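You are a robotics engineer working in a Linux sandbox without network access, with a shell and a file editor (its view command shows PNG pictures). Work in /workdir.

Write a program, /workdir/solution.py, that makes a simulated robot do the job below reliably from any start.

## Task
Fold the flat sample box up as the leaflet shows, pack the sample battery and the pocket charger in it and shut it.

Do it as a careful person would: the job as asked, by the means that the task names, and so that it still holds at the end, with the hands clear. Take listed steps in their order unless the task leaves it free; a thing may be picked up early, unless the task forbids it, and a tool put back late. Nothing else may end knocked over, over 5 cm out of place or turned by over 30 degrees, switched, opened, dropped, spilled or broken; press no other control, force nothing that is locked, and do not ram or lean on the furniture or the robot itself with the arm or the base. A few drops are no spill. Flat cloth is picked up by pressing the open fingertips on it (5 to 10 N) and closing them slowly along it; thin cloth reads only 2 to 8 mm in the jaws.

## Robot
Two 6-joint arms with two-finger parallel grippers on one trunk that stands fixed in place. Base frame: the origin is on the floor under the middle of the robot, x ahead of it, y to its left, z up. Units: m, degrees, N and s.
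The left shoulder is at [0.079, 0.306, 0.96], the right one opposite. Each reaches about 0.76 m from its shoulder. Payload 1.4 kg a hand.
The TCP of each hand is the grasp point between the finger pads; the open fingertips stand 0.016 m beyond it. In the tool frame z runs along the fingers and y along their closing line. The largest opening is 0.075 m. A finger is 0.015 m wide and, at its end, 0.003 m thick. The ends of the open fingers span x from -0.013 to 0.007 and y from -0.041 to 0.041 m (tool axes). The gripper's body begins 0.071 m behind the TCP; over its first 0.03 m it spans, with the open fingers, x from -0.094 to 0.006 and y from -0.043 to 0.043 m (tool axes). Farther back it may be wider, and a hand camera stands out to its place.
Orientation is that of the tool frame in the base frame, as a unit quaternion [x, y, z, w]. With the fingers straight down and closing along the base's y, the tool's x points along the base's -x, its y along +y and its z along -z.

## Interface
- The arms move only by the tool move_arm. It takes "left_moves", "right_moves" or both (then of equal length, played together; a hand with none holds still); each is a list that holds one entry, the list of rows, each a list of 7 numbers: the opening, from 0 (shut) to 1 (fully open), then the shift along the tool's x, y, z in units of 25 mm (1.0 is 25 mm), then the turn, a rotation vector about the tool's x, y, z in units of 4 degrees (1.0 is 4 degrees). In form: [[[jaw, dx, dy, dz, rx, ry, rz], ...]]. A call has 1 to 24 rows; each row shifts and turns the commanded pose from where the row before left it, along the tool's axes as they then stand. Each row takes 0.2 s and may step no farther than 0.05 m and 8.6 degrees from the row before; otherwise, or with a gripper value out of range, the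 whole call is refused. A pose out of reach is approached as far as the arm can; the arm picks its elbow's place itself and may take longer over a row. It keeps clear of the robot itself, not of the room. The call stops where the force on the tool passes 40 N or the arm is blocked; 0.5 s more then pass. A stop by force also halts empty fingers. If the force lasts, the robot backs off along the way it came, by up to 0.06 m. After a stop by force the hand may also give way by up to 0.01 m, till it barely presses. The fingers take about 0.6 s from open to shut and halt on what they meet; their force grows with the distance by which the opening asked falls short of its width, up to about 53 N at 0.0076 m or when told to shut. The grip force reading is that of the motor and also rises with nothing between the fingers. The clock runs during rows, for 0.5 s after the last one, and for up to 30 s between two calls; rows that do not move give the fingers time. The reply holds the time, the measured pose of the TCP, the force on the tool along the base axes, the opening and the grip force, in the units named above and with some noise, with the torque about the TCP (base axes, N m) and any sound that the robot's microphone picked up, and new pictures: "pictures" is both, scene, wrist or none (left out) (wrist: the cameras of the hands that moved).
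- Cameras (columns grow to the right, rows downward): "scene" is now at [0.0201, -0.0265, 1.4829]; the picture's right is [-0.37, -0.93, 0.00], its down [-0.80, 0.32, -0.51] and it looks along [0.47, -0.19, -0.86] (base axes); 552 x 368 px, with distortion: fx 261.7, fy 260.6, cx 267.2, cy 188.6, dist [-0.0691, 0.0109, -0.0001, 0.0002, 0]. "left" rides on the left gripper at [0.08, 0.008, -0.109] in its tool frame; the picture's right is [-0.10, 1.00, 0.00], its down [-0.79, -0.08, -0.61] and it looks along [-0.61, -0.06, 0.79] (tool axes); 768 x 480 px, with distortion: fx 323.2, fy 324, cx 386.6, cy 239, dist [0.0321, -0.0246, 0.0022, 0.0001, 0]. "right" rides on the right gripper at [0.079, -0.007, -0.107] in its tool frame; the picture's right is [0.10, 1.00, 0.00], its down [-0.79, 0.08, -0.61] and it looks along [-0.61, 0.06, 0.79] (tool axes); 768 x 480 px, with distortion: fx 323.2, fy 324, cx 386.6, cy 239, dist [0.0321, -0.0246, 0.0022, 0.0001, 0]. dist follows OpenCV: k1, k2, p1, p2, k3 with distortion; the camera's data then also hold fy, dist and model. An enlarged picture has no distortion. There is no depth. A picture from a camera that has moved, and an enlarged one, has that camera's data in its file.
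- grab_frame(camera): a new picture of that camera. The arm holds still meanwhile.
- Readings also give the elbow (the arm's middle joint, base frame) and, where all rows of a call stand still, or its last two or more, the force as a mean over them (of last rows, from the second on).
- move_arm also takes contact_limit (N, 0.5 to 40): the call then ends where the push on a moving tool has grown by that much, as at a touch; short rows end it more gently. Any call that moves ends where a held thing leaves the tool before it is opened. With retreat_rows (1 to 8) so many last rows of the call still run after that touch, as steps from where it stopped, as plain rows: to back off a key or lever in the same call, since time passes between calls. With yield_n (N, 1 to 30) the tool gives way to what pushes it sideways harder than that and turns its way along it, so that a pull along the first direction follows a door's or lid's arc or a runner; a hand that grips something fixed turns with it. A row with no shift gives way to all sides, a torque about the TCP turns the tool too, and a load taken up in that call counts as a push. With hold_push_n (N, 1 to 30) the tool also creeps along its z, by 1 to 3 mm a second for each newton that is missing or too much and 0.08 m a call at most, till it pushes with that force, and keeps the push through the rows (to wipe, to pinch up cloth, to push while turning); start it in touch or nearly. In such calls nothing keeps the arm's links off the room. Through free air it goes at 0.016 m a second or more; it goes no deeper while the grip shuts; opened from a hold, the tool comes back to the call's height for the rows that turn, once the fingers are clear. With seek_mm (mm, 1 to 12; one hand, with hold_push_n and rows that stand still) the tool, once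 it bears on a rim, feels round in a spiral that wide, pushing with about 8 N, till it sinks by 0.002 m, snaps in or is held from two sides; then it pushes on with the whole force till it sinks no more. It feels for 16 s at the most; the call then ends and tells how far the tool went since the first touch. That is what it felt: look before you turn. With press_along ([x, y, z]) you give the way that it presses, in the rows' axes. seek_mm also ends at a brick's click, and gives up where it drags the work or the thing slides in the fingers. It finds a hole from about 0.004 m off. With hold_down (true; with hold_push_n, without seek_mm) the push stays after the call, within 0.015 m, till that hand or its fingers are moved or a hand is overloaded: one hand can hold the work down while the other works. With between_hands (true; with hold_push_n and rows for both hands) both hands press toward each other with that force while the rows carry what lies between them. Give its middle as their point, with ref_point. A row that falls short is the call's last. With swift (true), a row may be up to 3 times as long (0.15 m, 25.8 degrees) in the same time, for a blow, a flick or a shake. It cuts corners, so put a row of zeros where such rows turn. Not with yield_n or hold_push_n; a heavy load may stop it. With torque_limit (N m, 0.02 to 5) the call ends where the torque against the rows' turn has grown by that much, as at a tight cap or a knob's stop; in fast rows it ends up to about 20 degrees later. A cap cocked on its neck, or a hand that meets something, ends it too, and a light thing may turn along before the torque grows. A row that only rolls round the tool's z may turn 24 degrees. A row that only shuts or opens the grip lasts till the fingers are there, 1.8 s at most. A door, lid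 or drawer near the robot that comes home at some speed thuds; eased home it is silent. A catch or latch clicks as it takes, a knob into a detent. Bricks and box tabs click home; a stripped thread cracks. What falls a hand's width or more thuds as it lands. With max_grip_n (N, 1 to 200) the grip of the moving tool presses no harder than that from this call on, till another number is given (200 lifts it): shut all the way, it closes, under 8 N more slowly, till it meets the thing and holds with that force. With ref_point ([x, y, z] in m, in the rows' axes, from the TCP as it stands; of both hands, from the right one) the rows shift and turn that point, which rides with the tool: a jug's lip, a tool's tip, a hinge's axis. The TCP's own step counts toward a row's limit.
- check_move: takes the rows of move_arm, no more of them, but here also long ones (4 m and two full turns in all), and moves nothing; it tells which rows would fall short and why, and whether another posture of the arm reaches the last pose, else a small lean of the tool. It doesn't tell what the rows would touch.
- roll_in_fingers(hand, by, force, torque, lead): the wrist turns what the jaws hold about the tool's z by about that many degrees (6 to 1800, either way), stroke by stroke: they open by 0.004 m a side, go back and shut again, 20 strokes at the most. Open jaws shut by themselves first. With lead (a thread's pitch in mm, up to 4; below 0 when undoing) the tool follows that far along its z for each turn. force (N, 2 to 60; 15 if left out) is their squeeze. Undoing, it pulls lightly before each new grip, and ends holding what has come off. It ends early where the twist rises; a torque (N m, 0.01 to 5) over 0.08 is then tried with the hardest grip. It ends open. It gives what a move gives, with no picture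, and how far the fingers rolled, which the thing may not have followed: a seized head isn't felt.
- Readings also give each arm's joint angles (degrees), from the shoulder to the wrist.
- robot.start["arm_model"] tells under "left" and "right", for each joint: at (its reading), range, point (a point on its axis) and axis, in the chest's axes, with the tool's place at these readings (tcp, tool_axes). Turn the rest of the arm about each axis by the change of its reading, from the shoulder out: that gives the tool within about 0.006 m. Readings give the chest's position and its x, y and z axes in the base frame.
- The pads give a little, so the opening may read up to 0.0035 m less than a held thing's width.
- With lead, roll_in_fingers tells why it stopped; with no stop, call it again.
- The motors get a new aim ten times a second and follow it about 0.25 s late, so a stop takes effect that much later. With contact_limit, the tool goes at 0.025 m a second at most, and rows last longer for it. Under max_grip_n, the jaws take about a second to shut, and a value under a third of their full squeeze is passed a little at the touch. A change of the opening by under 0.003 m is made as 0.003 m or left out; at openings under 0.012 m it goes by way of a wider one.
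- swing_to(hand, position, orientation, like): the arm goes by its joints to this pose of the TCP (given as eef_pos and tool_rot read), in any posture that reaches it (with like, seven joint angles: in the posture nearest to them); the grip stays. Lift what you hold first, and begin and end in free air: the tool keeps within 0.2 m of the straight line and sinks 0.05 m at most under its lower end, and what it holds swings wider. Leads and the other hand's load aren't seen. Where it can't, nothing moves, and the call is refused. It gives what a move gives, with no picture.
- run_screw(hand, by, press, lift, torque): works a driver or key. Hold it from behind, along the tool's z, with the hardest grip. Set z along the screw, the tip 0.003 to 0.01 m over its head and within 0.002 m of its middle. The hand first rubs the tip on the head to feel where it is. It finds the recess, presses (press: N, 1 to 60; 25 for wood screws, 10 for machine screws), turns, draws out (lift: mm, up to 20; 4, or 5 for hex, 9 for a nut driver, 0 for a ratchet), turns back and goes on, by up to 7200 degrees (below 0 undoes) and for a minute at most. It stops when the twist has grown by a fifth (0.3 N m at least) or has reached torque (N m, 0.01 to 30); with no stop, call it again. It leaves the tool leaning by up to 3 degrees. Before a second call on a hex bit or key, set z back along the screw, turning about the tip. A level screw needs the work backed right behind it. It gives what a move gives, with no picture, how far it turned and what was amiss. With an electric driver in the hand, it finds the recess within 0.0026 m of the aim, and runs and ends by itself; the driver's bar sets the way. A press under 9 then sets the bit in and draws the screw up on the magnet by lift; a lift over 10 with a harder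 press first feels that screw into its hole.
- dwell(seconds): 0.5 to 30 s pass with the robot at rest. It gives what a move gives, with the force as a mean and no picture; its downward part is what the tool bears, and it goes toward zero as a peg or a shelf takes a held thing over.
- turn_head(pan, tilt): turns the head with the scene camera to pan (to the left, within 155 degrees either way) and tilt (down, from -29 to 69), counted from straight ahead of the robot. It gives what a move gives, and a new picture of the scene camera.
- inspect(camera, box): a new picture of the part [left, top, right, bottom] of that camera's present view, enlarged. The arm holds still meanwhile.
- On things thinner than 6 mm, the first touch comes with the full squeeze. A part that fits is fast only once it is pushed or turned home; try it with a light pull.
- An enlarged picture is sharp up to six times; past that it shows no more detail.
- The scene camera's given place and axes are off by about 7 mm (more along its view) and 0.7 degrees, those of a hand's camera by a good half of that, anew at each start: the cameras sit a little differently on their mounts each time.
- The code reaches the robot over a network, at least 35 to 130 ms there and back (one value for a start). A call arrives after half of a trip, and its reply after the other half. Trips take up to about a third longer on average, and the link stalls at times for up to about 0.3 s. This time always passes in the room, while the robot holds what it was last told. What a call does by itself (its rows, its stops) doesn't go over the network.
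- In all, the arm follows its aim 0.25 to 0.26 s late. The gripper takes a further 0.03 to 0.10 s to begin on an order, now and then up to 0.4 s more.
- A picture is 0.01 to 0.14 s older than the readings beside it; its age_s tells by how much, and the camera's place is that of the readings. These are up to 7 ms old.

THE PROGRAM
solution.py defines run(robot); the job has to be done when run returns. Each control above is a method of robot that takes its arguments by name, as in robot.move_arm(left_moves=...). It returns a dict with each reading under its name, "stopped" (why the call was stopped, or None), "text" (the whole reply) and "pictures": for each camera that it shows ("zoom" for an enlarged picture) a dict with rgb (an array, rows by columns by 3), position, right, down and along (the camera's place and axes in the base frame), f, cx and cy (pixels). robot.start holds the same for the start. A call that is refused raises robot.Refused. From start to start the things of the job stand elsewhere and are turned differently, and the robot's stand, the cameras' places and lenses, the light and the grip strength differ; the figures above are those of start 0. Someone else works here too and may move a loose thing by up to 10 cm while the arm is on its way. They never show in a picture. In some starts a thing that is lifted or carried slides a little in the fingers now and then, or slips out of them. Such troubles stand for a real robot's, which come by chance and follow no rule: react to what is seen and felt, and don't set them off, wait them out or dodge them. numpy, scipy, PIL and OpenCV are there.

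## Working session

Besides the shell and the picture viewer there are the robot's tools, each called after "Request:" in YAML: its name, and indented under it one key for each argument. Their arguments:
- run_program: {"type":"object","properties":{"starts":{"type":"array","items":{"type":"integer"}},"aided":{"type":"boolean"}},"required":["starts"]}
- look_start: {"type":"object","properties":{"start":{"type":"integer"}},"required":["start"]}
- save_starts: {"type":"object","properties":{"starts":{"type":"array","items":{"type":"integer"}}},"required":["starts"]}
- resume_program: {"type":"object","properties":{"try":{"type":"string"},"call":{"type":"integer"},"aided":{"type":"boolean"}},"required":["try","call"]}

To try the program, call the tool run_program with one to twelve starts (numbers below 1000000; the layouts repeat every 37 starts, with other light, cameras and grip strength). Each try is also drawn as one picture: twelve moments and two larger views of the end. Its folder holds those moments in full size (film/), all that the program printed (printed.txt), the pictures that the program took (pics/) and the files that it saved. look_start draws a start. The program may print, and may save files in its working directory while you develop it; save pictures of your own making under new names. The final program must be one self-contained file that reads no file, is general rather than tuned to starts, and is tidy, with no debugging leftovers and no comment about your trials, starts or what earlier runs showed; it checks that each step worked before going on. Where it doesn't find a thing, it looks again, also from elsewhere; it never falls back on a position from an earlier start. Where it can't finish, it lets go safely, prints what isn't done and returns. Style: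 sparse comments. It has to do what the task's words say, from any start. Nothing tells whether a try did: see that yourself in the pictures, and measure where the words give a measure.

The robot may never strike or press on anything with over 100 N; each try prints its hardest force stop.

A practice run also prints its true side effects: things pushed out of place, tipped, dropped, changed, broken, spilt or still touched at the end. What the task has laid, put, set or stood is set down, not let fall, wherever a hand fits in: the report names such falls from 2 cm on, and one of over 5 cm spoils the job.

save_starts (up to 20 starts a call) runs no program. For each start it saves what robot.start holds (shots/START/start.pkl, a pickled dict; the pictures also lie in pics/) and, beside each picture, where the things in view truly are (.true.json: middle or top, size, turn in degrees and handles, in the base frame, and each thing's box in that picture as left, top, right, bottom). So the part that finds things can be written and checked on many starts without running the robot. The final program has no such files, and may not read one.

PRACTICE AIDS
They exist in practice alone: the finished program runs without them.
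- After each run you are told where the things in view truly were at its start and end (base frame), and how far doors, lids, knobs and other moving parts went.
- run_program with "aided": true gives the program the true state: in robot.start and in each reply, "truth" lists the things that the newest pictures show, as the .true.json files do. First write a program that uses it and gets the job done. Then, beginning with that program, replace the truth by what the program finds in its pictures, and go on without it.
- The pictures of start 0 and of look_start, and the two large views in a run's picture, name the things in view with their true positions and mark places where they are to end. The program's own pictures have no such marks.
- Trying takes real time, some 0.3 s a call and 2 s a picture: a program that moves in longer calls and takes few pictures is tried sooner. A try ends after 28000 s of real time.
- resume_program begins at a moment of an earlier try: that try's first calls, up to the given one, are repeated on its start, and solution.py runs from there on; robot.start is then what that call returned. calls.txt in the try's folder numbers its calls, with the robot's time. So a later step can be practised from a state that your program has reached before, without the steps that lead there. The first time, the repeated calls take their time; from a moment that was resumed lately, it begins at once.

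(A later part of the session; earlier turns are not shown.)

```bash
cd /workdir && cat src/e_cell.py
```

```text
WHOLE_TABLE = (0.1, -0.7), (0.9, 0.7)


class Cell(Rig):
    """The rig with its cameras, and what it knows of the box, the items and the table."""

    def __init__(self, robot):
        super().__init__(robot)
        self.box = self.table = self.pan = self.overview = None
        self.items = [Item('battery', (0.085, 0.05, 0.017), True, -0.034),
                      Item('charger', (0.068, 0.044, 0.018), False, 0.036)]
        self.head_error = ZERO, np.eye(3)

    def placed_items(self):
        return [item for item in self.items if item.place is not None]

    def obstacles(self):
        if self.table is None:
            return super().obstacles()
        clouds = [thing.cloud() for thing in [self.box] + self.placed_items()]
        return np.concatenate(clouds + [self.table.wall])

    def face(self, pan):
        if pan != self.pan:
            reply = self.call('turn_head', pan=pan, tilt=60)
            self.pan, self.overview = pan, Picture(reply['pictures']['scene'], self.arms)

    def head_picture(self, low, high):
        """An enlarged picture of that part of the table."""
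        corners = self.overview.project(
            np.array([(x, y, TABLE) for x, y in itertools.product(*zip(low, high))]))
        size = self.overview.size
        half = size / 2 * np.clip((np.ptp(corners, axis=0) / size).max(), 0.17, 1)
        middle = np.clip((corners.min(0) + corners.max(0)) / 2, half, size - half)
        frame = np.r_[middle - half, middle + half].round().astype(int).tolist()
        reply = self.call('inspect', camera='scene', box=frame)
        picture = Picture(reply['pictures']['zoom'], self.arms)
        (shift, turn), axes = self.head_error, picture.axes
        return picture.moved(axes @ shift, axes @ turn @ axes.T)

    def hand_picture(self, arm):
        picture = Picture(self.call('grab_frame', camera=arm.name)['pictures'][arm.name], self.arms)
        if arm.jaw == 1 and (mount := picture.mount_error(arm)) is not None:
            arm.mounts += [mount] if np.abs(mount).max() < 0.015 else []
        tip, R = arm.real()
        turn, mount = R @ arm.R.T, np.median(arm.mounts or [ZERO], 0)
        position = tip - R @ (TIP + mount) + turn @ (picture.position - arm.p)
        return picture.moved(position - picture.position, turn)

    def view(self, low, high, scale, arm=None, without=()):
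        picture = self.hand_picture(arm) if arm else self.head_picture(low, high)
        for item in without:
            picture.hide(item.cloud())
        return TopView(picture, low, high, scale)

    def lookouts(self):
        """Brings one camera after the other to bear on the table; None stands for the head's."""
        for pan in (0, 25, -25):
            self.face(pan)
            yield None
        for arm in self.arms:
            self.travel({arm: Pose(vec(0.33, 0.24 * arm.side, 0.99), tool(-20 * arm.side), 0)})
            yield arm
            self.park()

    def around_box(self):
        corners = self.box.put('floor', np.array(list(itertools.product((-0.17, 0.17), (-0.22, 0.33), [0]))))
        return corners.min(0)[:2] - [0, 0.02], corners.max(0)[:2] + [0.07, 0.02]

    def box_view(self):
        self.face(0)
        return self.view(*self.around_box(), 0.001, without=self.placed_items())

    def feel_card(self, arm):
        if arm.width < 0.0009:
            raise Hitch('the card is not between the fingers')

    def see(self, *groups):
        """Measures the box anew; the creases in groups may have any angle by now."""
        loose = {parent for group in groups for name in group for parent in lineage(name)}
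        if self.clicks >= 2:
            self.box = self.box.bent(TRAY, 90, 81, 98, 90, 90, 90, 90)
            loose, groups = loose - set(TRAY), [group for group in groups if group[0] not in TRAY]
        elif FRONT in groups:
            loose |= set(TRAY)
        lookouts = self.lookouts()
        while True:
            view = self.box_view()
            box = view.fit(self.box, loose, groups)
            if view.agreement(box, view.card) > 0.78:
                roll = box['wall top'] + box['inner wall']
                top = min(0.6 * roll, 81)
                self.box = box.bent(FRONT[1:], top, roll - top)
                return
            if (arm := next(lookouts, False)) is False:
                raise Hitch('the box is not to be seen')
            view = self.view(*WHOLE_TABLE, 0.004, arm)
            yaws = self.box.place[2] + np.arange(-48, 49, 6)
            self.box = view.settle(view.locate(self.box, view.card, yaws, 0.34), view.card)
            self.park()

    def spot(self, item, arm=None, radius=0.1):
        """The item as a close look near its supposed place shows it, or None."""
        view = self.view(item.place[:2] - radius, item.place[:2] + radius, 0.0015, arm)
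        evidence = view.looks_like(item)
        item = view.settle(view.locate(item, evidence, range(0, 180, 10), 0.08), evidence)
        return item if view.agreement(item, evidence) > 0.65 else None

    def find(self, item):
        self.face(0)
        guess, item.place = item.moved(item.place), None
        if guess.place is not None and (found := self.spot(guess)):
            item.place = found.place
            return
        for arm in self.lookouts():
            view = self.view(*WHOLE_TABLE, 0.004, arm)
            evidence = view.looks_like(item)
            for _ in range(3):
                guess = view.locate(item.moved(vec(0.45, 0, 0)), evidence, range(0, 180, 15), 0.08)
                if found := self.spot(guess, arm):
                    item.place = found.place
                    return
                evidence[np.linalg.norm(view.grid - guess.place[:2], axis=2) < 0.06] = -1
        raise Hitch(f'the {item.name} is not to be seen')

    def survey(self):
        """Finds the blank, the items and the table. A lid lying to the right mirrors the world."""
        for arm in self.lookouts():
            view = self.view(*WHOLE_TABLE, 0.004, arm)
            box = view.locate(Box((0.42, 0, 0)), view.card, range(-180, 180, 6), 0.34)
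            self.box = view.settle(box, view.card)
            if view.agreement(self.box, view.card) > 0.7:
                break
        x, y, yaw = self.box.place
        if abs(yaw) > 90:
            self.left, self.right, self.pan = self.right, self.left, None
            self.box = Box((x, -y, wrap(180 - yaw)))
            for arm in self.arms:
                arm.mirror()
        self.park()
        self.head_error = ZERO, np.eye(3)
        self.see()
        picture = self.head_picture(*self.around_box())
        if fit := picture.align(self.box, (8, 5, 4, 3, 3, 3)):
            self.head_error = ((fit[0].position - picture.position) @ picture.axes,
                               picture.axes.T @ fit[0].axes)
        for item in self.items:
            self.find(item)
        self.face(0)
        self.table = Table(self.view(*WHOLE_TABLE, 0.004), [self.box] + self.items)

    def approach(self, goals):
        """Brings the hands up to the box, and checks that it still lies where it was seen."""
        self.travel(goals)
        view = self.box_view()
        box = view.refine(self.box, [], 2)
        if (np.abs(box.place - self.box.place) > (0.008, 0.008, 4)).any():
            raise Hitch('the box has moved')

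    def sight(self, arm, pose):
        """Learns the arm's error from its camera's picture of the flat blank."""
        self.approach({arm: pose})
        picture, (tip, R) = self.hand_picture(arm), arm.real()
        view = TopView(picture, *self.around_box(), 0.004)
        seen = view.settle(self.box, view.card)
        turn = self.box.B @ seen.B.T
        eye = self.box.at('floor', 0, 0) + turn @ (picture.position - seen.at('floor', 0, 0))
        if fit := picture.moved(eye - picture.position, turn).align(self.box, (30, 20, 12, 8, 5, 4, 3, 3)):
            turn = fit[0].axes @ picture.axes.T
            lever, J = turn @ (tip - picture.position), np.eye(6)
            J[:3, 3:] = cross(np.eye(3), lever).T
            noise = 0.16 * J @ np.linalg.inv(fit[1] + 1e-3 * np.eye(6)) @ J.T
            arm.learn(fit[0].position + lever, turn @ R, noise)

    def calibrate(self, count):
        spots = (((-0.05, 0.14, 0.08), -30, 0), ((-0.08, 0.04, 0.08), -75, 30),
                 ((0.06, 0.03, 0.06), -60, 15), ((-0.06, 0.09, 0.05), 0, 20),
                 ((-0.02, 0.11, 0.05), -100, 15), ((-0.02, 0.08, 0.09), -45, 10))
        for arm in self.arms:
            for offset, azimuth, tilt in spots[arm.sightings:] + spots[:arm.sightings]:
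                if arm.sightings < count:
                    tip = self.box.at('floor', 0, 0.04) + vec(*offset) * [1, arm.side, 1]
                    tip[0] = np.clip(tip[0], 0.3, min(0.46, self.table.wall[:, 0].min() - 0.11))
                    self.sight(arm, Pose(tip, tool(azimuth * arm.side, tilt), 1))
            self.park()


class Rehearsal:
    """Stands in for the cell, to tell the least room that an action leaves with the box elsewhere."""
    other = Rig.other

    def __init__(self, cell, place, action):
        self.left, self.right, self.table, self.clicks = cell.left, cell.right, cell.table, 0
        self.box, self.joints, self.jaws, self.bodies = cell.box.moved(place), {}, {}, {}
        self.swept = [self.box.cloud()]
        self.rooms = [gap(self.swept[0], self.table.wall) - 0.012, place[0] - self.table.edge - 0.05]
        action(self)
        self.least = min(self.rooms)

    def wait(self, _):
        pass

    feel_card = wait

    def approach(self, goals):
        self.go({arm: [pose] for arm, pose in goals.items()})

    def go(self, ways, **_):
        for poses in itertools.zip_longest(*ways.values()):
            for arm, pose in zip(ways, poses):
                if pose:
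                    self.take(arm, pose)
            if len(self.bodies) == 2:
                self.rooms.append(arms_gap(*self.bodies.values()) + 0.004)

    def take(self, arm, pose):
        q, miss = arm.solve(pose.tip, pose.R, self.joints.get(arm))
        self.joints[arm], command = q, arm.loaded(q, pose)
        self.jaws[arm] = self.jaws.get(arm, 0) if pose.jaw is None else pose.jaw
        true, believed = self.bodies[arm] = arm.body(q, self.jaws[arm], command)
        self.swept.append(true[SOLID][true[SOLID, 2] - true[SOLID, 3] < TABLE + 0.03])
        self.rooms += [arm.slack(q, command) - miss, trunk_gap(believed) - 0.018,
                       gap(true[SOLID], self.table.wall)]
        x, _, z = pose.tip + pose.R @ pose.at - (self.table.edge, 0, TABLE)
        if pose.force[2] < -5:
            self.rooms.append(x + (0.03 if z > 0.02 else -0.004))
        elif pose.force[2] < 0 and z < 0.005:
            self.rooms.append(abs(x + 0.004) - 0.014)
```

```bash
cd /workdir && cat src/f_folds.py
```

```text
PINCH = 0.005  # the opening that holds card firmly


class Hold:
    """A hand that keeps the box in place, by pressing on its floor or by gripping a side."""

    def __init__(self, cell, arm, panel, point, R, box=None):
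        self.cell, self.arm, self.panel, box = cell, arm, panel, box or cell.box
        self.pose = Pose(box.at('floor', *point), box.B @ R, 0)

    def make_room(self, work, shapes):
        """Varies the pose to keep clear of the other hand's work and of the box in these shapes."""
        if isinstance(self.cell, Rehearsal):
            return
        arm, other, B, start = self.arm, self.cell.other(self.arm), self.cell.box.B, self.pose
        bodies = [other.body(q, jaw, command) for q, command, jaw in self.cell.legs(other, work)]
        bodies = [np.concatenate(balls) for balls in zip(*bodies)]
        names = [name for name in PANELS if name not in ('floor', self.panel)]
        obstacles = np.concatenate([box.cloud(names) for box in shapes] + [self.cell.table.wall])
        seed = arm.solve(start.tip, start.R)[0]

        def varied(x):
            return Pose(start.tip + B[:, :2] @ x[:2] / 100, expm(B @ x[2:] / 8) @ start.R, 0, -10 * Z)

        def score(x):
            pose = varied(x)
            q, miss = arm.solve(pose.tip, pose.R, seed)
            command = arm.loaded(q, pose)
            space = room(arm.body(q, 0, command), bodies, obstacles)
            return min(space, 0.015, arm.slack(q, command)) - miss - 0.0004 * x @ x

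        freedom = np.eye(5) if self.panel == 'floor' else np.eye(5)[1:3]
        self.pose = varied(climb(score, np.zeros(5), freedom, 2)[0]).but()

    def hover(self):
        if self.panel == 'floor':
            return self.pose.but(0.03 * Z)
        return self.pose.but(0.035 * (Z - 0.5 * self.pose.R[:, 2]), 0.5)

    def pressed(self, press, pull=ZERO):
        return self.pose.but(force=pull - press * Z)

    def land(self, press):
        pose = self.pose
        if self.panel == 'floor':
            way = [pose.but(0.02 * Z), pose.but(0.01 * Z), pose, pose]
        else:
            way = [pose.but(jaw=0.5), pose.but(jaw=0.2), pose.but(jaw=0.2), pose, pose, pose]
        self.cell.go({self.arm: way + [self.pressed(press / 3), self.pressed(press)]})

    def leave(self):
        opened = self.pose.but(jaw=0 if self.panel == 'floor' else 0.5)
        self.cell.go({self.arm: [self.pose, self.pose, opened, opened, self.hover()]})


def side_hold(cell, sx, box=None):
    return Hold(cell, cell.right, part('side', sx), (0.0865 * sx, -0.021, 0.04), tool(90, 43), box)


def floor_hold(cell, x, y, R):
    return Hold(cell, cell.left, 'floor', (x, y, CARD), R)


class Lever:
    """The pad of an open hand's outer finger, which wedges up the free edge of a flat panel."""

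    def __init__(self, box, outward, azimuth, rim):
        self.u, self.B, self.azimuth, self.rim = box.B @ outward, box.B, azimuth, rim
        self.along = box.B @ rot(Z, azimuth) @ X

    def pad(self, point, force=ZERO, corner=-1, rock=-2, yaw=9, ramp=6, jaw=1):
        u = self.u
        R = rot(cross(u, Z), -ramp) @ rot(cross(u, self.along), yaw) @ self.B @ tool(self.azimuth, rock)
        return Pose(point, R, jaw, force, vec(0.0075 * corner, jaw * OPENING / 2 * np.sign(u @ R[:, 1]), 0))

    def under(self, angle, depth, force=ZERO, jaw=1, rock=30):
        point = self.rim(angle) - depth * (Z + 0.15 * self.u) - 0.013 * self.along
        return self.pad(point, force, 1, rock, -6, min(12, 4 + angle / 5), jaw)

    def wedge(self, push, lift, angles):
        """One corner of the pad lifts the edge by friction, then the other rolls in under it."""
        u, rim = self.u, self.rim
        out, force = rim(0) + 0.008 * u, lift * Z - push * u
        landing = [self.pad(out + 0.03 * Z, rock=10), self.pad(out + 0.012 * Z, rock=2), self.pad(out),
                   self.pad(out, -3 * Z), self.pad(out, -3 * Z), self.pad(rim(0), -3 * u - 2 * Z)]
        return landing + [self.pad(rim(0), -push * u - Z)] * 2, [
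            self.pad(rim(angles[0]), force, rock=0), self.pad(rim(angles[1]), force, rock=25),
            self.pad(rim(angles[2]), force, rock=25, yaw=-9)]

    def lift(self, cell, arm, hold, press, push, lift, angles, way, shapes, height):
        """Gets under the edge, which is at that height, and takes it along way: (angle, pose)."""
        landing, rolling = self.wedge(push, lift, angles)
        if height > TABLE + 0.022:
            start = min(range(90), key=lambda angle: abs(self.rim(angle)[2] - height))
            ready = self.under(start, 0.014).but(0.014 * self.u)
            landing, rolling = [ready.but(0.035 * Z), ready], []
            way = [(angle, pose) for angle, pose in way if angle > start] or way[-1:]
        way = rolling + [pose for _, pose in way]
        hold.make_room(landing + way, shapes)
        cell.approach({hold.arm: hold.hover(), arm: landing[0]})
        hold.land(press)
        pulls = [hold.pressed(press, self.u * (-0.6 * pose.force @ self.u)) for pose in landing + way]
        cell.go({arm: landing[1:], hold.arm: pulls[1:len(landing)]})
        cell.go({arm: way, hold.arm: pulls[len(landing):]}, step=0.012, turn=5)


def side_holder(cell, sx):
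    if sx > 0:
        return floor_hold(cell, -0.058, -0.004, tool(0, 28, 90))
    return floor_hold(cell, 0.002, 0.032, tool(-115, 27, -82))


def lift_side(cell, sx):
    box, arm, side, hold = cell.box, cell.right, part('side', sx), side_holder(cell, sx)
    lever = Lever(box, X * sx, 90, lambda a: box.bent(side, a).at(side, 0.1445 * sx, -0.025, -CARD))

    def push(angle, share=1):
        (s, c), u = sincos(angle), lever.u
        force = -6 * u + max(-1, 3.5 - angle / 12) * Z if angle < 50 else 3.2 * (c * Z * 0.5 - s * u)
        return lever.under(angle, min(0.009, 0.005 + angle / 12e3), force * share,
                           1 if angle < 70 else 0.4, min(35, 22 + angle / 4))

    way = [(angle, push(angle)) for angle in (25, 42, 58, 74, 88, 100, 110, 116)]
    lever.lift(cell, arm, hold, 15, 7, 3, (5, 10, 12), way,
               [box.bent(side, 116)], lever.rim(box[side])[2])
    cell.wait(3)
    free = push(72, 0)
    cell.go({arm: [push(104, 0), push(88, 0), free, free.but(0.05 * Z)], hold.arm: [hold.pressed(12)]})
    hold.leave()


def set_side(cell, sx):
    """Bends a side far past upright, so that it stands nearly upright by itself."""
    box, arm, side, hold = cell.box, cell.right, part('side', sx), side_holder(cell, sx)
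    u = box.B[:, 0] * sx

    def push(angle, force=0):
        bent = box.bent(side, angle)
        outward, _, normal = bent.axes(side)
        R = rot(cross(u, Z), -np.interp(angle, (90, 130), (15, 5))) @ box.B @ tool(90, 35)
        return Pose(bent.at(side, 0.1265 * sx, -0.03, -CARD), R, 0,
                    force * (normal - 0.2 * sx * outward * (angle > 100)),
                    vec(0.0075, -0.003 * np.sign(u @ R[:, 1]), 0))

    ready = push(60).but(u * max(0.008, 0.058 * sincos(box[side])[1] - 0.01))
    way = [push(*step) for step in ((70, 3), (90, 3), (105, 3), (120, 4), (130, 5), (140, 6), (148, 6), (152, 6))]
    hold.make_room([ready] + way, [box.bent(side, 138)])
    cell.approach({hold.arm: hold.hover(), arm: ready.but(0.04 * Z)})
    hold.land(12)
    cell.go({arm: [ready] + way, hold.arm: [hold.pressed(12, 2 * u)]}, step=0.012)
    cell.wait(12)
    free = push(70)
    cell.go({arm: [push(angle) for angle in range(140, 65, -15)] + [free, free.but(0.05 * Z)],
             hold.arm: [hold.pressed(12)]}, step=0.015)
    hold.leave()


def crease(cell, arm, hold, take, away, bend, ease, shapes):
    """Grips a panel by its faces, bends it well past its goal, lets it set, and eases it back."""
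    leave = ease[-1].but(-0.045 * ease[-1].R[:, 2])
    hold.make_room([take.but(away), take] + bend + [leave], shapes)
    cell.approach({hold.arm: hold.hover(), arm: take.but(away)})
    hold.land(9)
    cell.go({arm: [take] + [bend[0].but(jaw=0.25)] * 2 + [bend[0]] * 4})
    cell.feel_card(arm)
    cell.go({arm: bend}, step=0.015)
    cell.wait(10)
    cell.go({arm: ease + ease[-1:] + [leave]})
    hold.leave()


def eased(grip, goal):
    steps = ((goal, 0.1), (135, 0.1), (120, 0.2), (105, 0.2), (92, 0.3), (90, 0.4))
    return [grip(angle).but(jaw=jaw) for angle, jaw in steps]


def fold_ear(cell, end, sx):
    box, side, ear = cell.box, part('side', sx), part('front ear' if end < 0 else 'back ear', sx)
    if end > 0:
        arm, hold, upright, lean = cell.left, side_hold(cell, -sx), 90, 4 if sx > 0 else -14
    elif sx > 0:
        arm, hold, upright, lean = cell.right, floor_hold(cell, -0.016, 0.049, tool(-74, 42, 21)), 87, 0
    else:
        arm, hold, upright, lean = cell.right, floor_hold(cell, 0.012, 0.05, tool(-92, 41, -58)), 87, 0

    def grip(angle, wall=upright):
        bent = box.bent((side, ear), wall, angle)
        up, away, _ = box.bent((side, ear), upright, max(angle, first)).axes(ear) * sx
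        return Pose(bent.at(ear, 0.1235 * sx, 0.108 * end), tool_axes(away * end, -up) @ rot(Y, lean), PINCH)

    first = max(box[ear], 25 if end > 0 > sx else 12)
    bend = [grip(angle) for angle in np.linspace(first, 152, 11)]
    ease = eased(grip, 152) + [grip(90, box[side]).but(jaw=0.4)]
    take = grip(box[ear], box[side]).but(jaw=0.5)
    crease(cell, arm, hold, take, -0.035 * take.R[:, 2], bend, ease, [box.bent(ear, 90), box.bent(ear, 150)])


def lift_front(cell):
    box, arm, hold = cell.box, cell.right, floor_hold(cell, 0, 0.025, tool(-90, 46, -65))

    def rim(angle):
        give = min(11, angle / 2)
        return box.bent(FRONT, angle, give, give).at('inner wall', 0.015, -0.1892, -CARD)

    def push(angle):
        force = sincos(angle + 15)[1] * Z - 2.5 * lever.u
        return lever.under(angle, min(0.014, 0.005 + angle / 5e3), force, 1 if angle < 45 else 0.5)

    lever = Lever(box, -Y, 0, rim)
    way = [(angle, push(angle)) for angle in (15, 25, 35, 50, 65, 78, 84)]
    lever.lift(cell, arm, hold, 12, 4.5, 1.5, (2, 4, 5), way, [box.bent(FRONT, 90, 10, 10)],
               box.at('inner wall', 0, -0.1892)[2])
    cell.wait(5)
    ease = [lever.under(angle, 0.012, jaw=0.5) for angle in (75, 60, 45, 35)]
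    cell.go({arm: ease + [ease[-1].but(0.06 * Z)], hold.arm: [hold.pressed(12)]}, step=0.015)
    hold.leave()


def roll_front(cell):
    """Rolls the inner wall in over the ears, and presses its tabs home."""
    box, arm = cell.box, cell.right
    hold = Hold(cell, cell.left, 'far side', (0.086, 0.03, 0.034), tool(-90, 36))
    front, top, inner = (box[name] for name in FRONT)

    def push(angles, force=0, azimuth=-70, tilt=22, jaw=1, lean=0):
        bent = box.bent(FRONT, *np.maximum(angles, (0, min(top, 52), min(inner, 22))))
        return Pose(bent.at('inner wall', -0.043, -0.1736, -0.003),
                    box.B @ tool(azimuth, lean) @ rot(X, -tilt), jaw, bent.axes('inner wall')[2] * force,
                    vec(-0.005 * azimuth / 70, jaw * OPENING / 2, 0))

    def at_wall(x, z, jaw=0, rock=0, press=0):
        return Pose(box.at('floor', x, -0.062, z), box.B @ rot(X, rock) @ tool(0, 15), jaw, -press * Z)

    if front > 78 and front + top + inner > 245:
        way = [at_wall(-0.043, 0.08, 0.6), at_wall(-0.043, 0.018, 0.6)]
    else:
        ready = push((front - 5, top, inner))
        away = -0.03 * box.B[:, 1] - 0.007 * Z if top + inner < 40 else 0.03 * Z
        way = [ready.but(away), ready, push((max(front, 65), 5, 5), 1), push((88, 10, 10), 2),
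               push((88, 25, 15), 2.5), push((88, 40, 15), 3)]
        # The hand's other finger brings the near side upright before the wall wraps its ear.
        way += [push((88, 52, 18), 3.5, tilt=22 + 10 * u, jaw=1 - 0.33 * u) for u in (0, 0.33, 0.66, 1, 1, 1)]
        way += [push((90, 70, 20), 4, tilt=30, jaw=0.67)] * 2
        way += [push((90, 82, 22), 4.5, *turned) for turned in (
            (-70, 25, 0.64), (-70, 25, 0.64), (-70, 20, 0.9), (-70, -6, 1), (-35, -8, 1, 8), (0, 0, 1, 15))]
        way += [push(angles, 4, 0, 0, jaw, 15) for angles, jaw in (
            ((90, 88, 40), 1), ((90, 90, 60), 0.9), ((90, 90, 75), 0.6))]
    # Rocking the pinch lifts the tabs over the floor, and rocking it back sinks them in their slots.
    pinch = [at_wall(-0.043, 0.018, 0, rock) for rock in [0] * 8 + [10] * 3]
    pinch += [at_wall(-0.043, 0.018, jaw, -10, 4) for jaw in (0, 0, 0, 0.4, 0.4, 0.4)]
    pinch += [at_wall(-0.043, 0.03, 0.4), at_wall(-0.043, 0.08, 0.4)]

    def press(x, force):
        return [at_wall(x, z, 0, 0, share * force) for z, share in (
            (0.08, 0), (0.08, 0), (0.068, 0), (0.06, 0), (0.06, 0.25), (0.06, 0.6), (0.06, 0.6),
            (0.06, 1), (0.06, 1), (0.06, 1), (0.06, 0), (0.08, 0))]

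    hold.make_room(way + pinch[8:14:3] + press(-0.02, 20)[::4], [box.bent(FRONT, 90, 50, 15)])
    cell.approach({hold.arm: hold.hover(), arm: way[0]})
    hold.land(8)
    cell.go({arm: way + pinch, hold.arm: [hold.pressed(8, -box.B[:, 1])]}, step=0.012, turn=5)
    for x, force in ((-0.02, 20), (-0.045, 22), (-0.01, 26)):
        if cell.clicks < 2:
            cell.go({arm: press(x, force)}, step=0.012)
    hold.leave()


def lift_lid(cell):
    """Raises the flap's edge far enough for a finger to pass under it."""
    box, arm, hold = cell.box, cell.left, side_hold(cell, -1)

    def rim(angle):
        give = min(0.6 * angle, 22)
        return box.bent(BACK, angle, give, give / 3).at('flap', 0.015, 0.2978, -CARD)

    def push(angle):
        force = sincos(angle + 15)[1] * Z - 2 * lever.u
        return lever.under(angle, min(0.014, 0.005 + angle / 3e3), force)

    lever = Lever(box, Y, 0, rim)
    way = [(angle, push(angle)) for angle in (11, 19, 27, 34)]
    lever.lift(cell, arm, hold, 10, 4.5, 1.5, (1.5, 3.1, 3.8), way, [box], box.at('flap', 0, 0.2978)[2])
    cell.wait(8)
    ease = [lever.under(angle, 0.012).but(0.01 * lever.u) for angle in (27, 19, 8)]
    cell.go({arm: ease + [ease[-1].but(0.02 * lever.u + 0.05 * Z)], hold.arm: [hold.pressed(10)]}, step=0.015)
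    hold.leave()


def flap_grip(box, rock, pitch=0):
    point = box.at('flap', 0, 0.272)
    point[2] = max(point[2], TABLE + 0.022)
    across, outward, _ = box.bent('flap', max(box['flap'], pitch - box['back wall'] - box['lid'])).axes('flap')
    return Pose(point, tool_axes(-across, -outward) @ rot(Y, -rock), PINCH)


def fold_back(cell):
    box = cell.box

    def grip(back, lid):
        return flap_grip(box.bent(BACK, back, lid, 0), 20, 30)

    take = flap_grip(box, 20, 30).but(jaw=0.55)
    way = [angles for angles in ((20, 14), (35, 10), (50, 8), (65, 6), (80, 5), (91, 4))
           if angles[0] > box['back wall']]
    bend = [take.but(jaw=PINCH)] + [pose.but(force=-1.5 * pose.R[:, 2]) for pose in itertools.starmap(grip, way)]
    ease = [grip(back, 5) for back in (78, 66, 54)] + [grip(50, 5).but(jaw=0.5)]
    crease(cell, cell.left, side_hold(cell, -1), take, 0.04 * box.axes('flap')[1], bend, ease, [box])


def fold_wing(cell, sx):
    box, wing = cell.box, part('wing', sx)
    first, goal, lean = max(box[wing], 12 if sx > 0 else 25), 154, 9

    def grip(angle):
        back = np.interp(angle, (first, first + 40), (box['back wall'], max(box['back wall'], 50)))
        raised = box.bent('back wall', back)
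        outward, along, normal = raised.bent(wing, max(angle, first)).axes(wing)
        R = rot(cross(outward * sx, -along), lean) @ tool_axes(-outward * sx, -along)
        return Pose(raised.bent(wing, angle).at(wing, 0.118 * sx, 0.208), R, PINCH)

    take = grip(box[wing]).but(jaw=0.6)
    bend = [grip(angle) for angle in np.linspace(first, goal, 10)]
    crease(cell, cell.left, side_hold(cell, -1), take, 0.045 * box.axes(wing)[1], bend,
           eased(grip, goal), [box])


def fold_flap(cell):
    box = cell.box

    def grip(angle):
        back = min(box['back wall'], 134 - box['lid'] - angle)
        return flap_grip(box.bent(('back wall', 'flap'), back, angle), 30)

    take = grip(box['flap']).but(jaw=0.6)
    bend = [grip(angle) for angle in np.linspace(box['flap'], 106, 9)]
    ease = [grip(90), grip(75), grip(62), grip(62).but(jaw=0.5)]
    crease(cell, cell.left, side_hold(cell, -1), take, 0.04 * box.axes('flap')[1], bend, ease, [box])


def shut(cell):
    """The left hand swings the lid over while the right one steadies the box and tucks the flap in."""
    box, left, right = cell.box, cell.left, cell.right
    B, ahead = box.B, box.B[:, 1]

    def swing(back, lid, reach, tilt=None, force=0, backstop=0):
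        """One finger on the lid; the other comes to lie behind the back wall."""
        bent = box.bent(BACK, back, lid)
        point = bent.at('lid', 0, 0.1244 + reach, -0.003)
        if tilt is None:
            tilt = np.degrees(np.arccos((0.0705 - (point - box.at('floor', 0, 0)) @ ahead) / 0.078))
        return Pose(point, B @ rot(X, -tilt) @ tool(0, 20), 1,
                    bent.axes('lid')[2] * force - ahead * backstop, -0.039 * Y)

    def over(lid, force, backstop):
        return swing(90, lid, 0.052, None, force, backstop)

    def steady(force=0):
        return Pose(box.at('floor', 0, -0.07, 0.043), B @ rot(X, 62) @ tool(0, 15), 0, ahead * force)

    def tuck(lid, flap, force=0, reach=0.038, off=0):
        bent = box.bent(BACK, 90, lid, flap)
        R = B @ rot(X, np.interp(flap, (65, 105), (30, 48))) @ tool(0, 15)
        return Pose(bent.at('flap', 0, 0.2475 + reach, -0.003 - off), R, 0, bent.axes('flap')[2] * force)

    def on_lid(lid, force=0):
        point = box.bent(BACK, 90, lid).at('lid', 0, 0.232, -0.002)
        return Pose(point, B @ rot(X, 45) @ tool(0, 15), 0, -force * Z)

    def flush(up, force=0):
        """One finger on the lid and one on the wall's top, which stops it level."""
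        return Pose(box.at('floor', 0, -0.051, 0.0595 + up), B @ tool(0, 15), 0.3, -force * Z)

    def both(*pairs):
        cell.go(dict(zip((left, right), map(list, zip(*pairs)))), step=0.012, turn=5)

    back, lid, flap = (box[name] for name in BACK)
    if back < 80 or lid < 66:
        touch = swing(back, lid, 0.108, 70)
        cell.approach({left: touch.but(0.04 * ahead), right: steady().but(-0.025 * ahead)})
        both((touch, steady()), (swing(max(back, 60), max(lid, 8), 0.105, 70, 1), steady(0.5)),
             (swing(80, max(lid, 14), 0.1, 70, 1.5), steady(1)),
             (swing(90, max(lid, 18), 0.085, 70, 2), steady(1.5)),
             (swing(90, 26, 0.065, 70, 3), steady(2.5)), (swing(90, 38, 0.056, 66, 3.5), steady(2.5)),
             (swing(90, 45, 0.054, 62, 3.5), steady(1.5)), (over(51, 3.5, 0), steady(1.5)))
        ready = tuck(52, flap, off=0.018)
        cell.go({right: [steady(), steady().but(-0.05 * ahead), ready.but(-0.04 * ahead), ready]})
        both(*[(over(52, 2, backstop), tuck(*flap_push)) for backstop, *flap_push in (
            (0.3, 53, flap + 8, 0.8, 0.039), (1, 55, 80, 2.2, 0.039), (2, 57, 92, 3.4),
            (3, 57, 104, 4.2, 0.037), (3.4, 58, 110, 4.4, 0.036), (3.4, 58, 110, 4.4, 0.036))])
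        both(*[(over(lid, 2, 3.4), tuck(lid + 1, 108, 4.3, 0.034)) for lid in (61, 66, 70, 70)])
        free = tuck(70, 100, 0, 0.032)
        clear = free.but(0.015 * Z - 0.03 * ahead)
        both(*[(over(70, 4, 0.5), pose) for pose in (
            free, clear, on_lid(70).but(0.02 * Z - 0.03 * ahead), on_lid(70).but(0.008 * Z),
            on_lid(72), on_lid(76, 3))])
        cell.go({left: [over(70, 0, 0), over(70, 0, 0).but(0.04 * Z + 0.06 * ahead)]})
        cell.go({right: [on_lid(82, 5), on_lid(86, 5), on_lid(86, 5), on_lid(86), flush(0.03)]}, step=0.012)
    else:
        cell.approach({right: flush(0.07)})
    cell.go({right: [flush(0.012), flush(0), flush(0, 5)] + [flush(0, 12)] * 3 + [flush(0), flush(0.05)]},
            step=0.012)
```

```bash
cd /workdir && cat src/g_job.py; cat dev/hook.py; cat dev/u6.py; cat build
```

```text
def reaching(arm, point):
    """A tool orientation in which the arm can press on that point."""
    x, y = point[:2] - arm.point[0, :2]
    return tool(np.degrees(np.arctan2(y, x)), np.interp(np.hypot(x, y), (0.3, 0.45, 0.7), (10, 15, 55)))


class Drag:
    """Closed fingertips that press on the first point of each path and draw it along."""

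    def __init__(self, paths):
        self.paths = {}
        for arm, path in paths.items():
            R = reaching(arm, max(path, key=lambda point: np.linalg.norm(point - arm.point[0])))
            self.paths[arm] = [Pose(point, R, 0) for point in path]

    def hover(self):
        return {arm: path[0].but(0.04 * Z) for arm, path in self.paths.items()}

    def draw(self, cell, press):
        down, landings, ways = -press * Z, {}, {}
        for arm, path in self.paths.items():
            first = path[0]
            landings[arm] = [first.but(0.015 * Z), first.but(0.005 * Z), first,
                             first.but(force=down / 2), first.but(force=down)]
            moves = [(b, b.tip - a.tip) for a, b in zip(path, path[1:])]
            way = [pose.but(force=down + 0.45 * press * move / (np.linalg.norm(move) + 0.001))
                   for pose, move in moves]
            ways[arm] = way + way[-1:] * 2
        cell.go(landings, step=0.012)
        cell.go(ways, step=0.012)
        cell.arrive({arm: way[-1] for arm, way in ways.items()})
        ends = {arm: Pose(*arm.real()) for arm in ways}
        cell.go({arm: [end.but(force=down), end, end, end.but(0.04 * Z)] for arm, end in ends.items()})


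def between(box, place, count=7):
    return [box.moved(x) for x in np.linspace(box.place, place, count)]


def slide_item(cell, item, goal):
    if over_box(cell, item, 0.02):
        raise Hitch(f'the {item.name} lies on the box')
    arm = cell.left if item.place[1] > 0 else cell.right
    drag = Drag({arm: np.linspace(*(vec(*p[:2], TABLE + item.size[2]) for p in (item.place, goal)), 3)})
    cell.travel(drag.hover())
    seen = cell.spot(item, arm)
    if seen is None or np.linalg.norm((seen.place - item.place)[:2]) > 0.015:
        raise Hitch(f'the {item.name} has moved')
    drag.draw(cell, 6)
    item.place = vec(*goal, item.place[2])
    cell.park()
    cell.find(item)


def over_box(cell, item, margin):
    return distances(item.place[None], cell.box.cloud(['floor', 'back wall', 'lid'])).min() < margin


def distances(points, cloud):
    return np.linalg.norm(points[:, None, :2] - cloud[:, :2], axis=2).min(1)


def free_spot(cell, item, cloud):
    """The nearest spot for the item that is in easy reach and well away from the cloud."""
    spots, side = cell.table.spots, np.sign(item.place[1])
    others = [other.cloud() for other in cell.placed_items() if other is not item]
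    clearance = distances(spots, np.concatenate([cloud, cell.table.wall] + others))
    reach = np.linalg.norm(spots - (0.06, 0.3 * side), axis=1)
    cost = (np.linalg.norm(spots - item.place[:2], axis=1) + 20 * np.maximum(0.105 - clearance, 0)
            + 5 * np.maximum(np.abs(reach - 0.35) - 0.1, 0))
    return spots[cost.argmin()]


def move_box(cell, place):
    steps = between(cell.box, place)
    if cell.box['near side'] > 70:
        holds = [side_hold(cell, -1, box) for box in steps]
        cell.approach({cell.right: holds[0].hover()})
        holds[0].land(1)
        cell.go({cell.right: [hold.pressed(1) for hold in holds + holds[-1:]]}, step=0.012, turn=4)
        cell.arrive({cell.right: holds[-1].pressed(1)})
        holds[-1].pose = Pose(*cell.right.real(), 0)
        holds[-1].leave()
    else:
        paths = {}
        for arm, ys in ((cell.left, (0.22, 0.19, 0.15, 0.1)), (cell.right, (-0.16, -0.1, -0.05))):
            options = [[step.at('floor', x, y, CARD) for step in steps] for y in ys for x in (0, 0.05)]
            paths[arm] = next((path for path in options if all(
                max(cell.table.edge + 0.03, 0.27) < point[0] < 0.6 for point in path)), options[-1])
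        drag = Drag(paths)
        cell.approach(drag.hover())
        drag.draw(cell, 8)
    cell.box = steps[-1]
    cell.park()
    cell.see()


def work_place(cell, action):
    """The place for the box that leaves the action room enough, with the least upheaval."""
    home = vec(0.4, -0.048, 0)

    def score(place):
        upheaval = np.abs(place - cell.box.place) + 2 * np.abs(place - home)
        return min(Rehearsal(cell, place, action).least, 0.014) - upheaval @ (0.01, 0.01, 3e-5)

    starts = [home + (x, y, yaw) for x in (-0.03, 0.03) for y in (-0.08, 0) for yaw in (-20, 0, 20)]
    starts = sorted(starts + [cell.box.place], key=score)[-2:]
    found = [climb(score, start, np.diag([0.02, 0.03, 10]), 3) for start in starts]
    return max(found, key=lambda result: result[1])[0]


def arrange(cell, action):
    """Brings the box to where there is room for the action, and clears the items out of the way."""
    for tolerance in (0.005, 0.007, 0.01, 0.015, 1):
        trial = Rehearsal(cell, cell.box.place, action)
        if trial.least < 0.009 - tolerance and tolerance < 1:
            better = Rehearsal(cell, work_place(cell, action), action)
            trial = better if better.least > trial.least + tolerance - 0.002 else trial
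        place = trial.box.place
        swept = np.concatenate(trial.swept + [box.cloud() for box in between(cell.box, place, 4)])
        for item in cell.items:
            if not item.packed:
                cell.find(item)
                for _ in range(3):
                    if distances(item.cloud(), swept).min() < 0.035 and not in_box(cell, item):
                        slide_item(cell, item, free_spot(cell, item, swept))
        if (place == cell.box.place).all():
            return
        move_box(cell, place)


def in_box(cell, item):
    corners = (item.cloud()[:, :3] - cell.box.at('floor', 0, 0)) @ cell.box.B
    return (np.abs(corners[:, :2]) < (0.09, 0.07)).all()


def grasp(cell, arm, item):
    """A grasp across the item that is in reach and clear of the rest, or None."""
    obstacles = np.r_[cell.box.cloud(), cell.table.wall]
    other = cell.other(arm)
    other, options = other.body(other.aim, other.jaw), []
    for azimuth in wrap(item.place[2] + vec(0, 180)):
        pose = Pose(vec(*item.place[:2], TABLE + 0.004), tool(azimuth), 1)
        (q, miss), above = arm.solve(pose.tip, pose.R), arm.solve(pose.tip + 0.05 * Z, pose.R)[1]
        if max(miss, above) < 0.002 and room(arm.body(q, 1), other, obstacles) > 0.01:
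            options.append((abs(azimuth + 30 * arm.side), pose))
    return min(options, key=lambda option: option[0])[1] if options else None


def pack(cell, item):
    if not in_box(cell, item):
        carry_in(cell, item)
        cell.park()
        cell.find(item)
    item.packed = in_box(cell, item)


def berth_for(cell, item):
    """The hand on the item's side, and its pose with the item on the box's floor."""
    box, arm = cell.box, cell.left if item.place[1] > 0 else cell.right
    return arm, Pose(box.at('floor', item.berth, 0.004, 0.0055), box.B @ tool(-90 * arm.side), 0)


def try_berth(cell, item):
    arm, berth = berth_for(cell, item)
    cell.go({arm: [berth.but(0.085 * Z), berth]})


def carry_in(cell, item):
    box, (arm, berth) = cell.box, berth_for(cell, item)
    if not grasp(cell, arm, item):
        slide_item(cell, item, free_spot(cell, item, box.cloud()))
    for _ in range(3):
        if not (pose := grasp(cell, arm, item)):
            raise Hitch(f'the {item.name} cannot be gripped where it lies')
        cell.travel({arm: pose.but(0.05 * Z)})
        if not (seen := cell.spot(item, arm, 0.16)):
            raise Hitch(f'the {item.name} has moved')
        shift, item.place = seen.place - item.place, seen.place
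        if np.linalg.norm(shift[:2]) < 0.012 and abs(wrap(shift[2], 180)) < 12:
            break
    pose = grasp(cell, arm, item) or pose

    def check_grip():
        if abs(arm.width - item.size[1] + 0.001) > 0.006:
            raise Hitch(f'the {item.name} is not in the hand')

    cell.go({arm: [pose.but(0.015 * Z), pose, pose]})
    cell.go({arm: [pose.but(jaw=0)] * 7}, max_grip_n=25)
    check_grip()
    item.place = None
    cell.go({arm: [pose.but(0.03 * Z, 0)]})
    cell.travel({arm: berth.but(0.085 * Z)})
    check_grip()
    cell.go({arm: [berth.but(0.01 * Z), berth] + [berth.but(force=-2 * Z)] * 2}, step=0.015)
    opened = berth.but(jaw=(item.size[1] + 0.008) / OPENING)
    cell.go({arm: [opened] * 3 + [opened.but(0.085 * Z)]}, max_grip_n=200)
    item.place = vec(*berth.tip[:2], box.place[2] + 90)


Step = collections.namedtuple('Step', 'name done action trial creases')


def plan(cell):
    """The leaflet's steps in stages; a stage is over once its last step is done."""
    def step(name, done, action, creases, **arguments):
        action = functools.partial(action, **arguments)
        return Step(name, done, action, action, creases)

    def fold(name, angle, action, creases=None, **arguments):
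        return step(f'the {name}', lambda: cell.box[name] > angle, action, creases or [(name,)],
                    **arguments)

    def calibration(count, trial):
        return Step('the calibration', lambda: min(arm.sightings for arm in cell.arms) >= count,
                    lambda _: cell.calibrate(count), trial, [])

    def packing(item):
        return Step(f'packing the {item.name}', lambda: item.packed, lambda _: pack(cell, item),
                    lambda stand_in: try_berth(stand_in, item), [])

    def lid_lifted():
        return cell.box.at('flap', 0, 0.2978)[2] > TABLE + 0.016

    def closed():
        return all(cell.box[name] > angle for name, angle in zip(BACK, (82, 86, 70)))

    sides = [fold(part('side', sx), angle, action, sx=sx) for sx in (1, -1)
             for angle, action in ((42, lift_side), (72, set_side))]
    return [
        [calibration(2, None), calibration(5, sides[0].action)],
        sides,
        [*(fold(part('front ear', sx), 76, fold_ear, end=-1, sx=sx) for sx in (1, -1)),
         fold('front wall', 35, lift_front, [FRONT]),
         step('the inner wall', lambda: cell.clicks >= 2, roll_front, [FRONT])],
        [fold(part('back ear', sx), 76, fold_ear, end=1, sx=sx) for sx in (1, -1)],
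        [step('lifting the lid', lid_lifted, lift_lid, [BACK[:2]]),
         fold('back wall', 22, fold_back, [BACK[:2]])],
        [*(fold(part('wing', sx), 80, fold_wing, sx=sx) for sx in (1, -1)),
         fold('flap', 48, fold_flap), *map(packing, cell.items),
         step('shutting the lid', closed, shut, [BACK, ('far wing',), ('near wing',)])]]


def attempt(cell, action):
    """Runs the action and parks the arms; after a hitch it lets go first."""
    for _ in range(3):
        try:
            action()
            return cell.park()
        except Hitch as hitch:
            print('Hitch:', hitch)
            cell.let_go()
            action = cell.reset_commands


def work(cell):
    """Takes the first step of each stage that is not done; gives the steps that are left."""
    stages = plan(cell)
    while stages:
        tries = collections.Counter()
        while not stages[0][-1].done():
            undone = [step for step in stages[0] if not step.done()]
            step = undone[0]
            tries[step.action] += 1
            if tries[step.action] > 6:
                return list(dict.fromkeys(step.name for step in sum(stages[1:], undone)))

            def act():
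                if step.trial:
                    arrange(cell, step.trial)
                step.action(cell)

            attempt(cell, act)
            attempt(cell, lambda: cell.see(*step.creases))
        stages.pop(0)
    return []


def run(robot):
    cell = Cell(robot)
    attempt(cell, cell.reset_commands)
    for _ in range(3):
        if cell.table is None:
            attempt(cell, cell.survey)
    undone = work(cell) if cell.table else ['all of the job']
    print('Not done: ' + ', '.join(undone) + '.' if undone else 'The box is folded, packed and shut.')
import pickle, glob, time, traceback, os
np.set_printoptions(precision=3, suppress=True, linewidth=200)
class Dev:
    spent = collections.Counter(); n = 0; t = 0; truth = {}; states = {}; looks = []; trace = False; stop = None; shots = False; cams = (); out = open('log.txt', 'w')
def log(*a):
    print(f'[{Dev.n} {Dev.t:.0f}s]', *a, file=Dev.out, flush=True)
def true_box(cell):
    t = Dev.truth.get('flat sample box')
    if not t: return None
    m = cell.arms[0].flip[1]; far, near = ('right', 'left') if m > 0 else ('left', 'right')
    ang = {k: np.nan for k in PANELS if k != 'floor'}
    for n, v in Dev.truth.items():
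        k = n[16:].replace('lid wing', 'wing').replace('lid flap', 'flap').replace(far, 'far').replace(near, 'near')
        if n.startswith('flat sample box') and k in PANELS and 'now' in v: ang[k] = v['now']
    return Box((t['centre'][0], t['centre'][1] * m, t['yaw'] if m > 0 else wrap(180 - t['yaw'])), ang)
def short(n): return ''.join(w[0] for w in n.split()) if ' ' in n else n
ORDER = [part('side', 1), part('side', -1), part('front ear', 1), part('front ear', -1), *FRONT, part('back ear', 1), part('back ear', -1), *BACK, part('wing', 1), part('wing', -1)]
SH = dict(zip(ORDER, 'S+ S- FE+ FE- fr top in BE+ BE- bk lid flap W+ W-'.split()))
def tell(cell, est=True):
    t, b = true_box(cell), cell.box
    if t is None: return f'est {b.place} ' + ' '.join(f'{SH[k]}{b[k]:.0f}' for k in ORDER if abs(b[k]) > 1.5)
    d = b.place - t.place; tilt = Dev.truth['flat sample box'].get('tilt')
    return (f'box {t.place[0]:.3f} {t.place[1]:.3f} {t.place[2]:.0f} err({d[0]*1e3:.0f},{d[1]*1e3:.0f},{wrap(d[2]):.1f})' + (f' TILT{tilt}' if tilt else '') + ' '
        + ' '.join(f'{SH[k]}~{b[k]:.0f}' if np.isnan(t[k]) else f'{SH[k]}={t[k]:.0f}' + (f'(est {b[k]:.0f})' if est and abs(b[k] - t[k]) > 4 else '') for k in ORDER if abs(t[k]) > 1.5 or abs(b[k]) * est > 1.5))
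def patch(owner, name):
    def deco(f):
        old = owner[name] if isinstance(owner, dict) else getattr(owner, name)
        new = lambda *a, **k: f(old, *a, **k)
        owner.__setitem__(name, new) if isinstance(owner, dict) else setattr(owner, name, new)
    return deco
@patch(Rig, 'call')
def _(old, s, control, **k):
    Dev.n += 1
    t0 = time.time(); r = old(s, control, **k); Dev.spent[control] += time.time() - t0; Dev.t = r.get('t', Dev.t)
    if r.get('pictures') or control == 'start':
        for t in r.get('truth', []): Dev.truth[t['name']] = t
    if control == 'move_arm':
        for n in [n for n in Dev.truth if n.startswith('flat sample box ')]: del Dev.truth[n]
    if r.get('heard'): log('heard', r['heard'])
    if r.get('stopped'): log('STOPPED', r['stopped'], '|', r['text'][:300].replace('\n', ' '))
    return r
@patch(Rig, 'go')
def _(old, s, ways, **k):
    import sys
    who = sys._getframe(2).f_code.co_name; who = 'shut' if who == 'both' else who
    if Dev.trace and who not in ('travel', 'let_go') and (Dev.trace is True or who in Dev.trace):
        n = max(map(len, ways.values())); each = Dev.shots
        for i in range(0, n, each or n):
            old(s, {a: (w + w[-1:] * n)[:n][i:i + (each or n)] for a, w in ways.items()}, **k)
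            s.head_picture(*s.around_box())
            for a in Dev.cams: s.call('grab_frame', camera=getattr(s, a).name)
            t = true_box(s) or s.box; txt = ''
            for a, w in ways.items():
                p = w[min(len(w), i + (each or n)) - 1]; tip, R = a.real()
                txt += f" {'L' if a is s.left else 'R'}{((tip + R @ p.at - t.at('floor', 0, 0)) @ t.B * 1e3).round().astype(int)}d{((tip + R @ p.at - p.tip - p.R @ p.at) @ t.B * 1e3).round().astype(int)}F{(a.felt(p.at) @ t.B).round().astype(int)}w{a.width*1e3:.1f}"
            log('   ', who, min(n, i + (each or n)), txt, '|', tell(s, False))
    else: old(s, ways, **k)
@patch(Cell, 'see')
def _(old, s, *groups):
    t0 = time.time(); before = s.box
    try: old(s, *groups)
    finally: log('see', tell(s), f'{time.time()-t0:.0f}s')
@patch(TopView, 'fit')
def _(old, s, box, loose, groups=()):
    b = old(s, box, loose, groups); a = s.agreement(b, s.card)
    if a < 0.88: log('agreement %.2f' % a)
    t = true_box(Dev.cell)
    pickle.dump(dict(picture=Dev.picture.__dict__, low=s.low, high=s.grid[-1, -1], before=(box.place, box.angles), loose=loose, groups=groups, after=(b.place, b.angles), truth=t and (t.place, t.angles)), open(f'look{Dev.n:04d}.pkl', 'wb'))
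    return b
@patch(TopView, '__init__')
def _(old, s, picture, *a):
    Dev.picture = picture; old(s, picture, *a)
@patch(Cell, 'find')
def _(old, s, item):
    old(s, item); t = Dev.truth.get({'battery': 'sample battery', 'charger': 'pocket charger'}[item.name]); m = s.arms[0].flip[1]
    e = t and (item.place - (t['centre'][0], t['centre'][1] * m, (t['yaw'] + 90) * m))
    if t is None or Dev.truth.get('last' + item.name) != t['centre'] or abs(e[:2]).max() > 0.02:
        log('find', item.name, item.place, t and f"err({e[0]*1e3:.0f},{e[1]*1e3:.0f},{wrap(e[2], 180):.0f}) z{t['centre'][2]} tilt{t['tilt']}")
    if t: Dev.truth['last' + item.name] = t['centre']
@patch(Arm, 'learn')
def _(old, s, tip, R, noise):
    p, S = s.real(); n = s.sightings; old(s, tip, R, noise)
    log('learn', s.name, ((tip - p) * 1e3).round(1), np.degrees(logm(R @ S.T)).round(1), 'mount', (np.median(s.mounts or [ZERO], 0) * 1e3).round(1), len(s.mounts), '' if s.sightings > n else 'REJECTED')
@patch(Hitch, '__init__')
def _(old, s, *a):
    log('HITCH', a, ' < '.join(f'{f.name}:{f.lineno}' for f in traceback.extract_stack()[-3:-10:-1] if f.name not in ('<lambda>', '_')))
@patch(globals(), 'attempt')
def _(old, cell, action):
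    Dev.cell = cell
    if cell.table is not None and getattr(action, '__name__', '') == 'act':
        keep = {k: v for k, v in vars(cell).items() if k not in ('robot', 'overview', 'pan')}
        Dev.states[Dev.n] = plain(keep); pickle.dump(Dev.states, open('states.pkl', 'wb'))
        step = next(c.cell_contents for c in action.__closure__ if isinstance(c.cell_contents, Step))
        log('=====', step.name)
        if Dev.stop and Dev.stop(step): raise Finished
    old(cell, action)
class Finished(Exception): pass
def plain(v):
    import io
    class P(pickle.Pickler):
        def persistent_id(s, o): return o.__name__ if isinstance(o, type) and o.__name__ in globals() and globals()[o.__name__] is o else None
        def reducer_override(s, o):
            if type(o).__name__ in ('Arm', 'Box', 'Item', 'Table'): return object.__new__, (type(o),), dict(vars(o))
            return NotImplemented
    f = io.BytesIO(); P(f).dump(v); return f.getvalue()
def unplain(b):
    import io
    class U(pickle.Unpickler):
        def persistent_load(s, n): return globals()[n]
    return U(io.BytesIO(b)).load()
for _n in ('slide_item', 'move_box'):
    @patch(globals(), _n)
    def _(old, cell, *a, _n=_n):
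        log(_n, *[getattr(x, 'name', x) for x in a]); old(cell, *a)
def revive(robot, number, call):
    cell = Cell.__new__(Cell); cell.robot = robot; cell.pan = cell.overview = None
    vars(cell).update(unplain(pickle.load(open(glob.glob(f'/workdir/runs/{number:03d}_*/states.pkl' if isinstance(number, int) else f'/workdir/runs/{number}/states.pkl')[0], 'rb'))[call]))
    Dev.n = call; Dev.cell = cell
    return cell
RESUME = None
real_run = run
def run(robot):
    t0 = time.time()
    try:
        if RESUME:
            cell = revive(robot, *RESUME)
            for i in cell.items: vars(i).setdefault('packed', False)
            if cell.box['far wing'] > 45: globals()['plan'] = lambda c, p=plan: p(c)[5:]
            print(work(cell))
        else: real_run(robot)
    except Finished: pass
    except Exception: log(traceback.format_exc()); print(traceback.format_exc()[-600:])
    log('END', f'{time.time()-t0:.0f}s real', {k: round(v) for k, v in Dev.spent.items()}); print('END', tell(Dev.cell), Dev.n, 'calls')
from dry2 import *
Hold.make_room=real_room
def setup(c,edge,leaf,slope=0):
    c.table.edge=edge; c.table.wall=np.array([(leaf+slope*y,y,z,0.01) for y in np.arange(-0.25,0.2,0.016) for z in np.arange(TABLE,TABLE+.29,.028)])
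if __name__=='__main__':
  c=nominal()
  for edge,leaf in eval(sys.argv[1]):
    setup(c,edge,leaf); place=vec(0.45,0,10); print('edge',edge,'leaflet',leaf); out=[]
    for k,(n,f,_) in enumerate(STEPS):
        c.box=Box(place,shape(k)); m=Rehearsal(c,place,f).least; t=time.time()
        if m<0.004:
            p=work_place(c,f); m2=Rehearsal(c,p,f).least
            if m2>m+0.003: place=p; out.append(f'{n}: {m*1e3:.0f}>{m2*1e3:.0f} ({p[0]:.3f},{p[1]:.3f},{p[2]:.0f}) {time.time()-t:.0f}s'); continue
        out.append(f'{n}: {m*1e3:.0f}')
    print('   '+'; '.join(out),flush=True)
#!/bin/bash
# ./build [hook]: solution.py from src/ (+ a practice hook)
cd /workdir; python3 - "$@" <<'P'
import glob,sys
s='\n\n'.join(open(f).read() for f in sorted(glob.glob('src/*.py')))
open('dev/S.py','w').write(s)
if len(sys.argv)>1: s+='\n\n'+open('dev/hook.py').read()+'\n'+sys.argv[1].replace('\\n','\n')+'\n'
open('solution.py','w').write(s)
P
```

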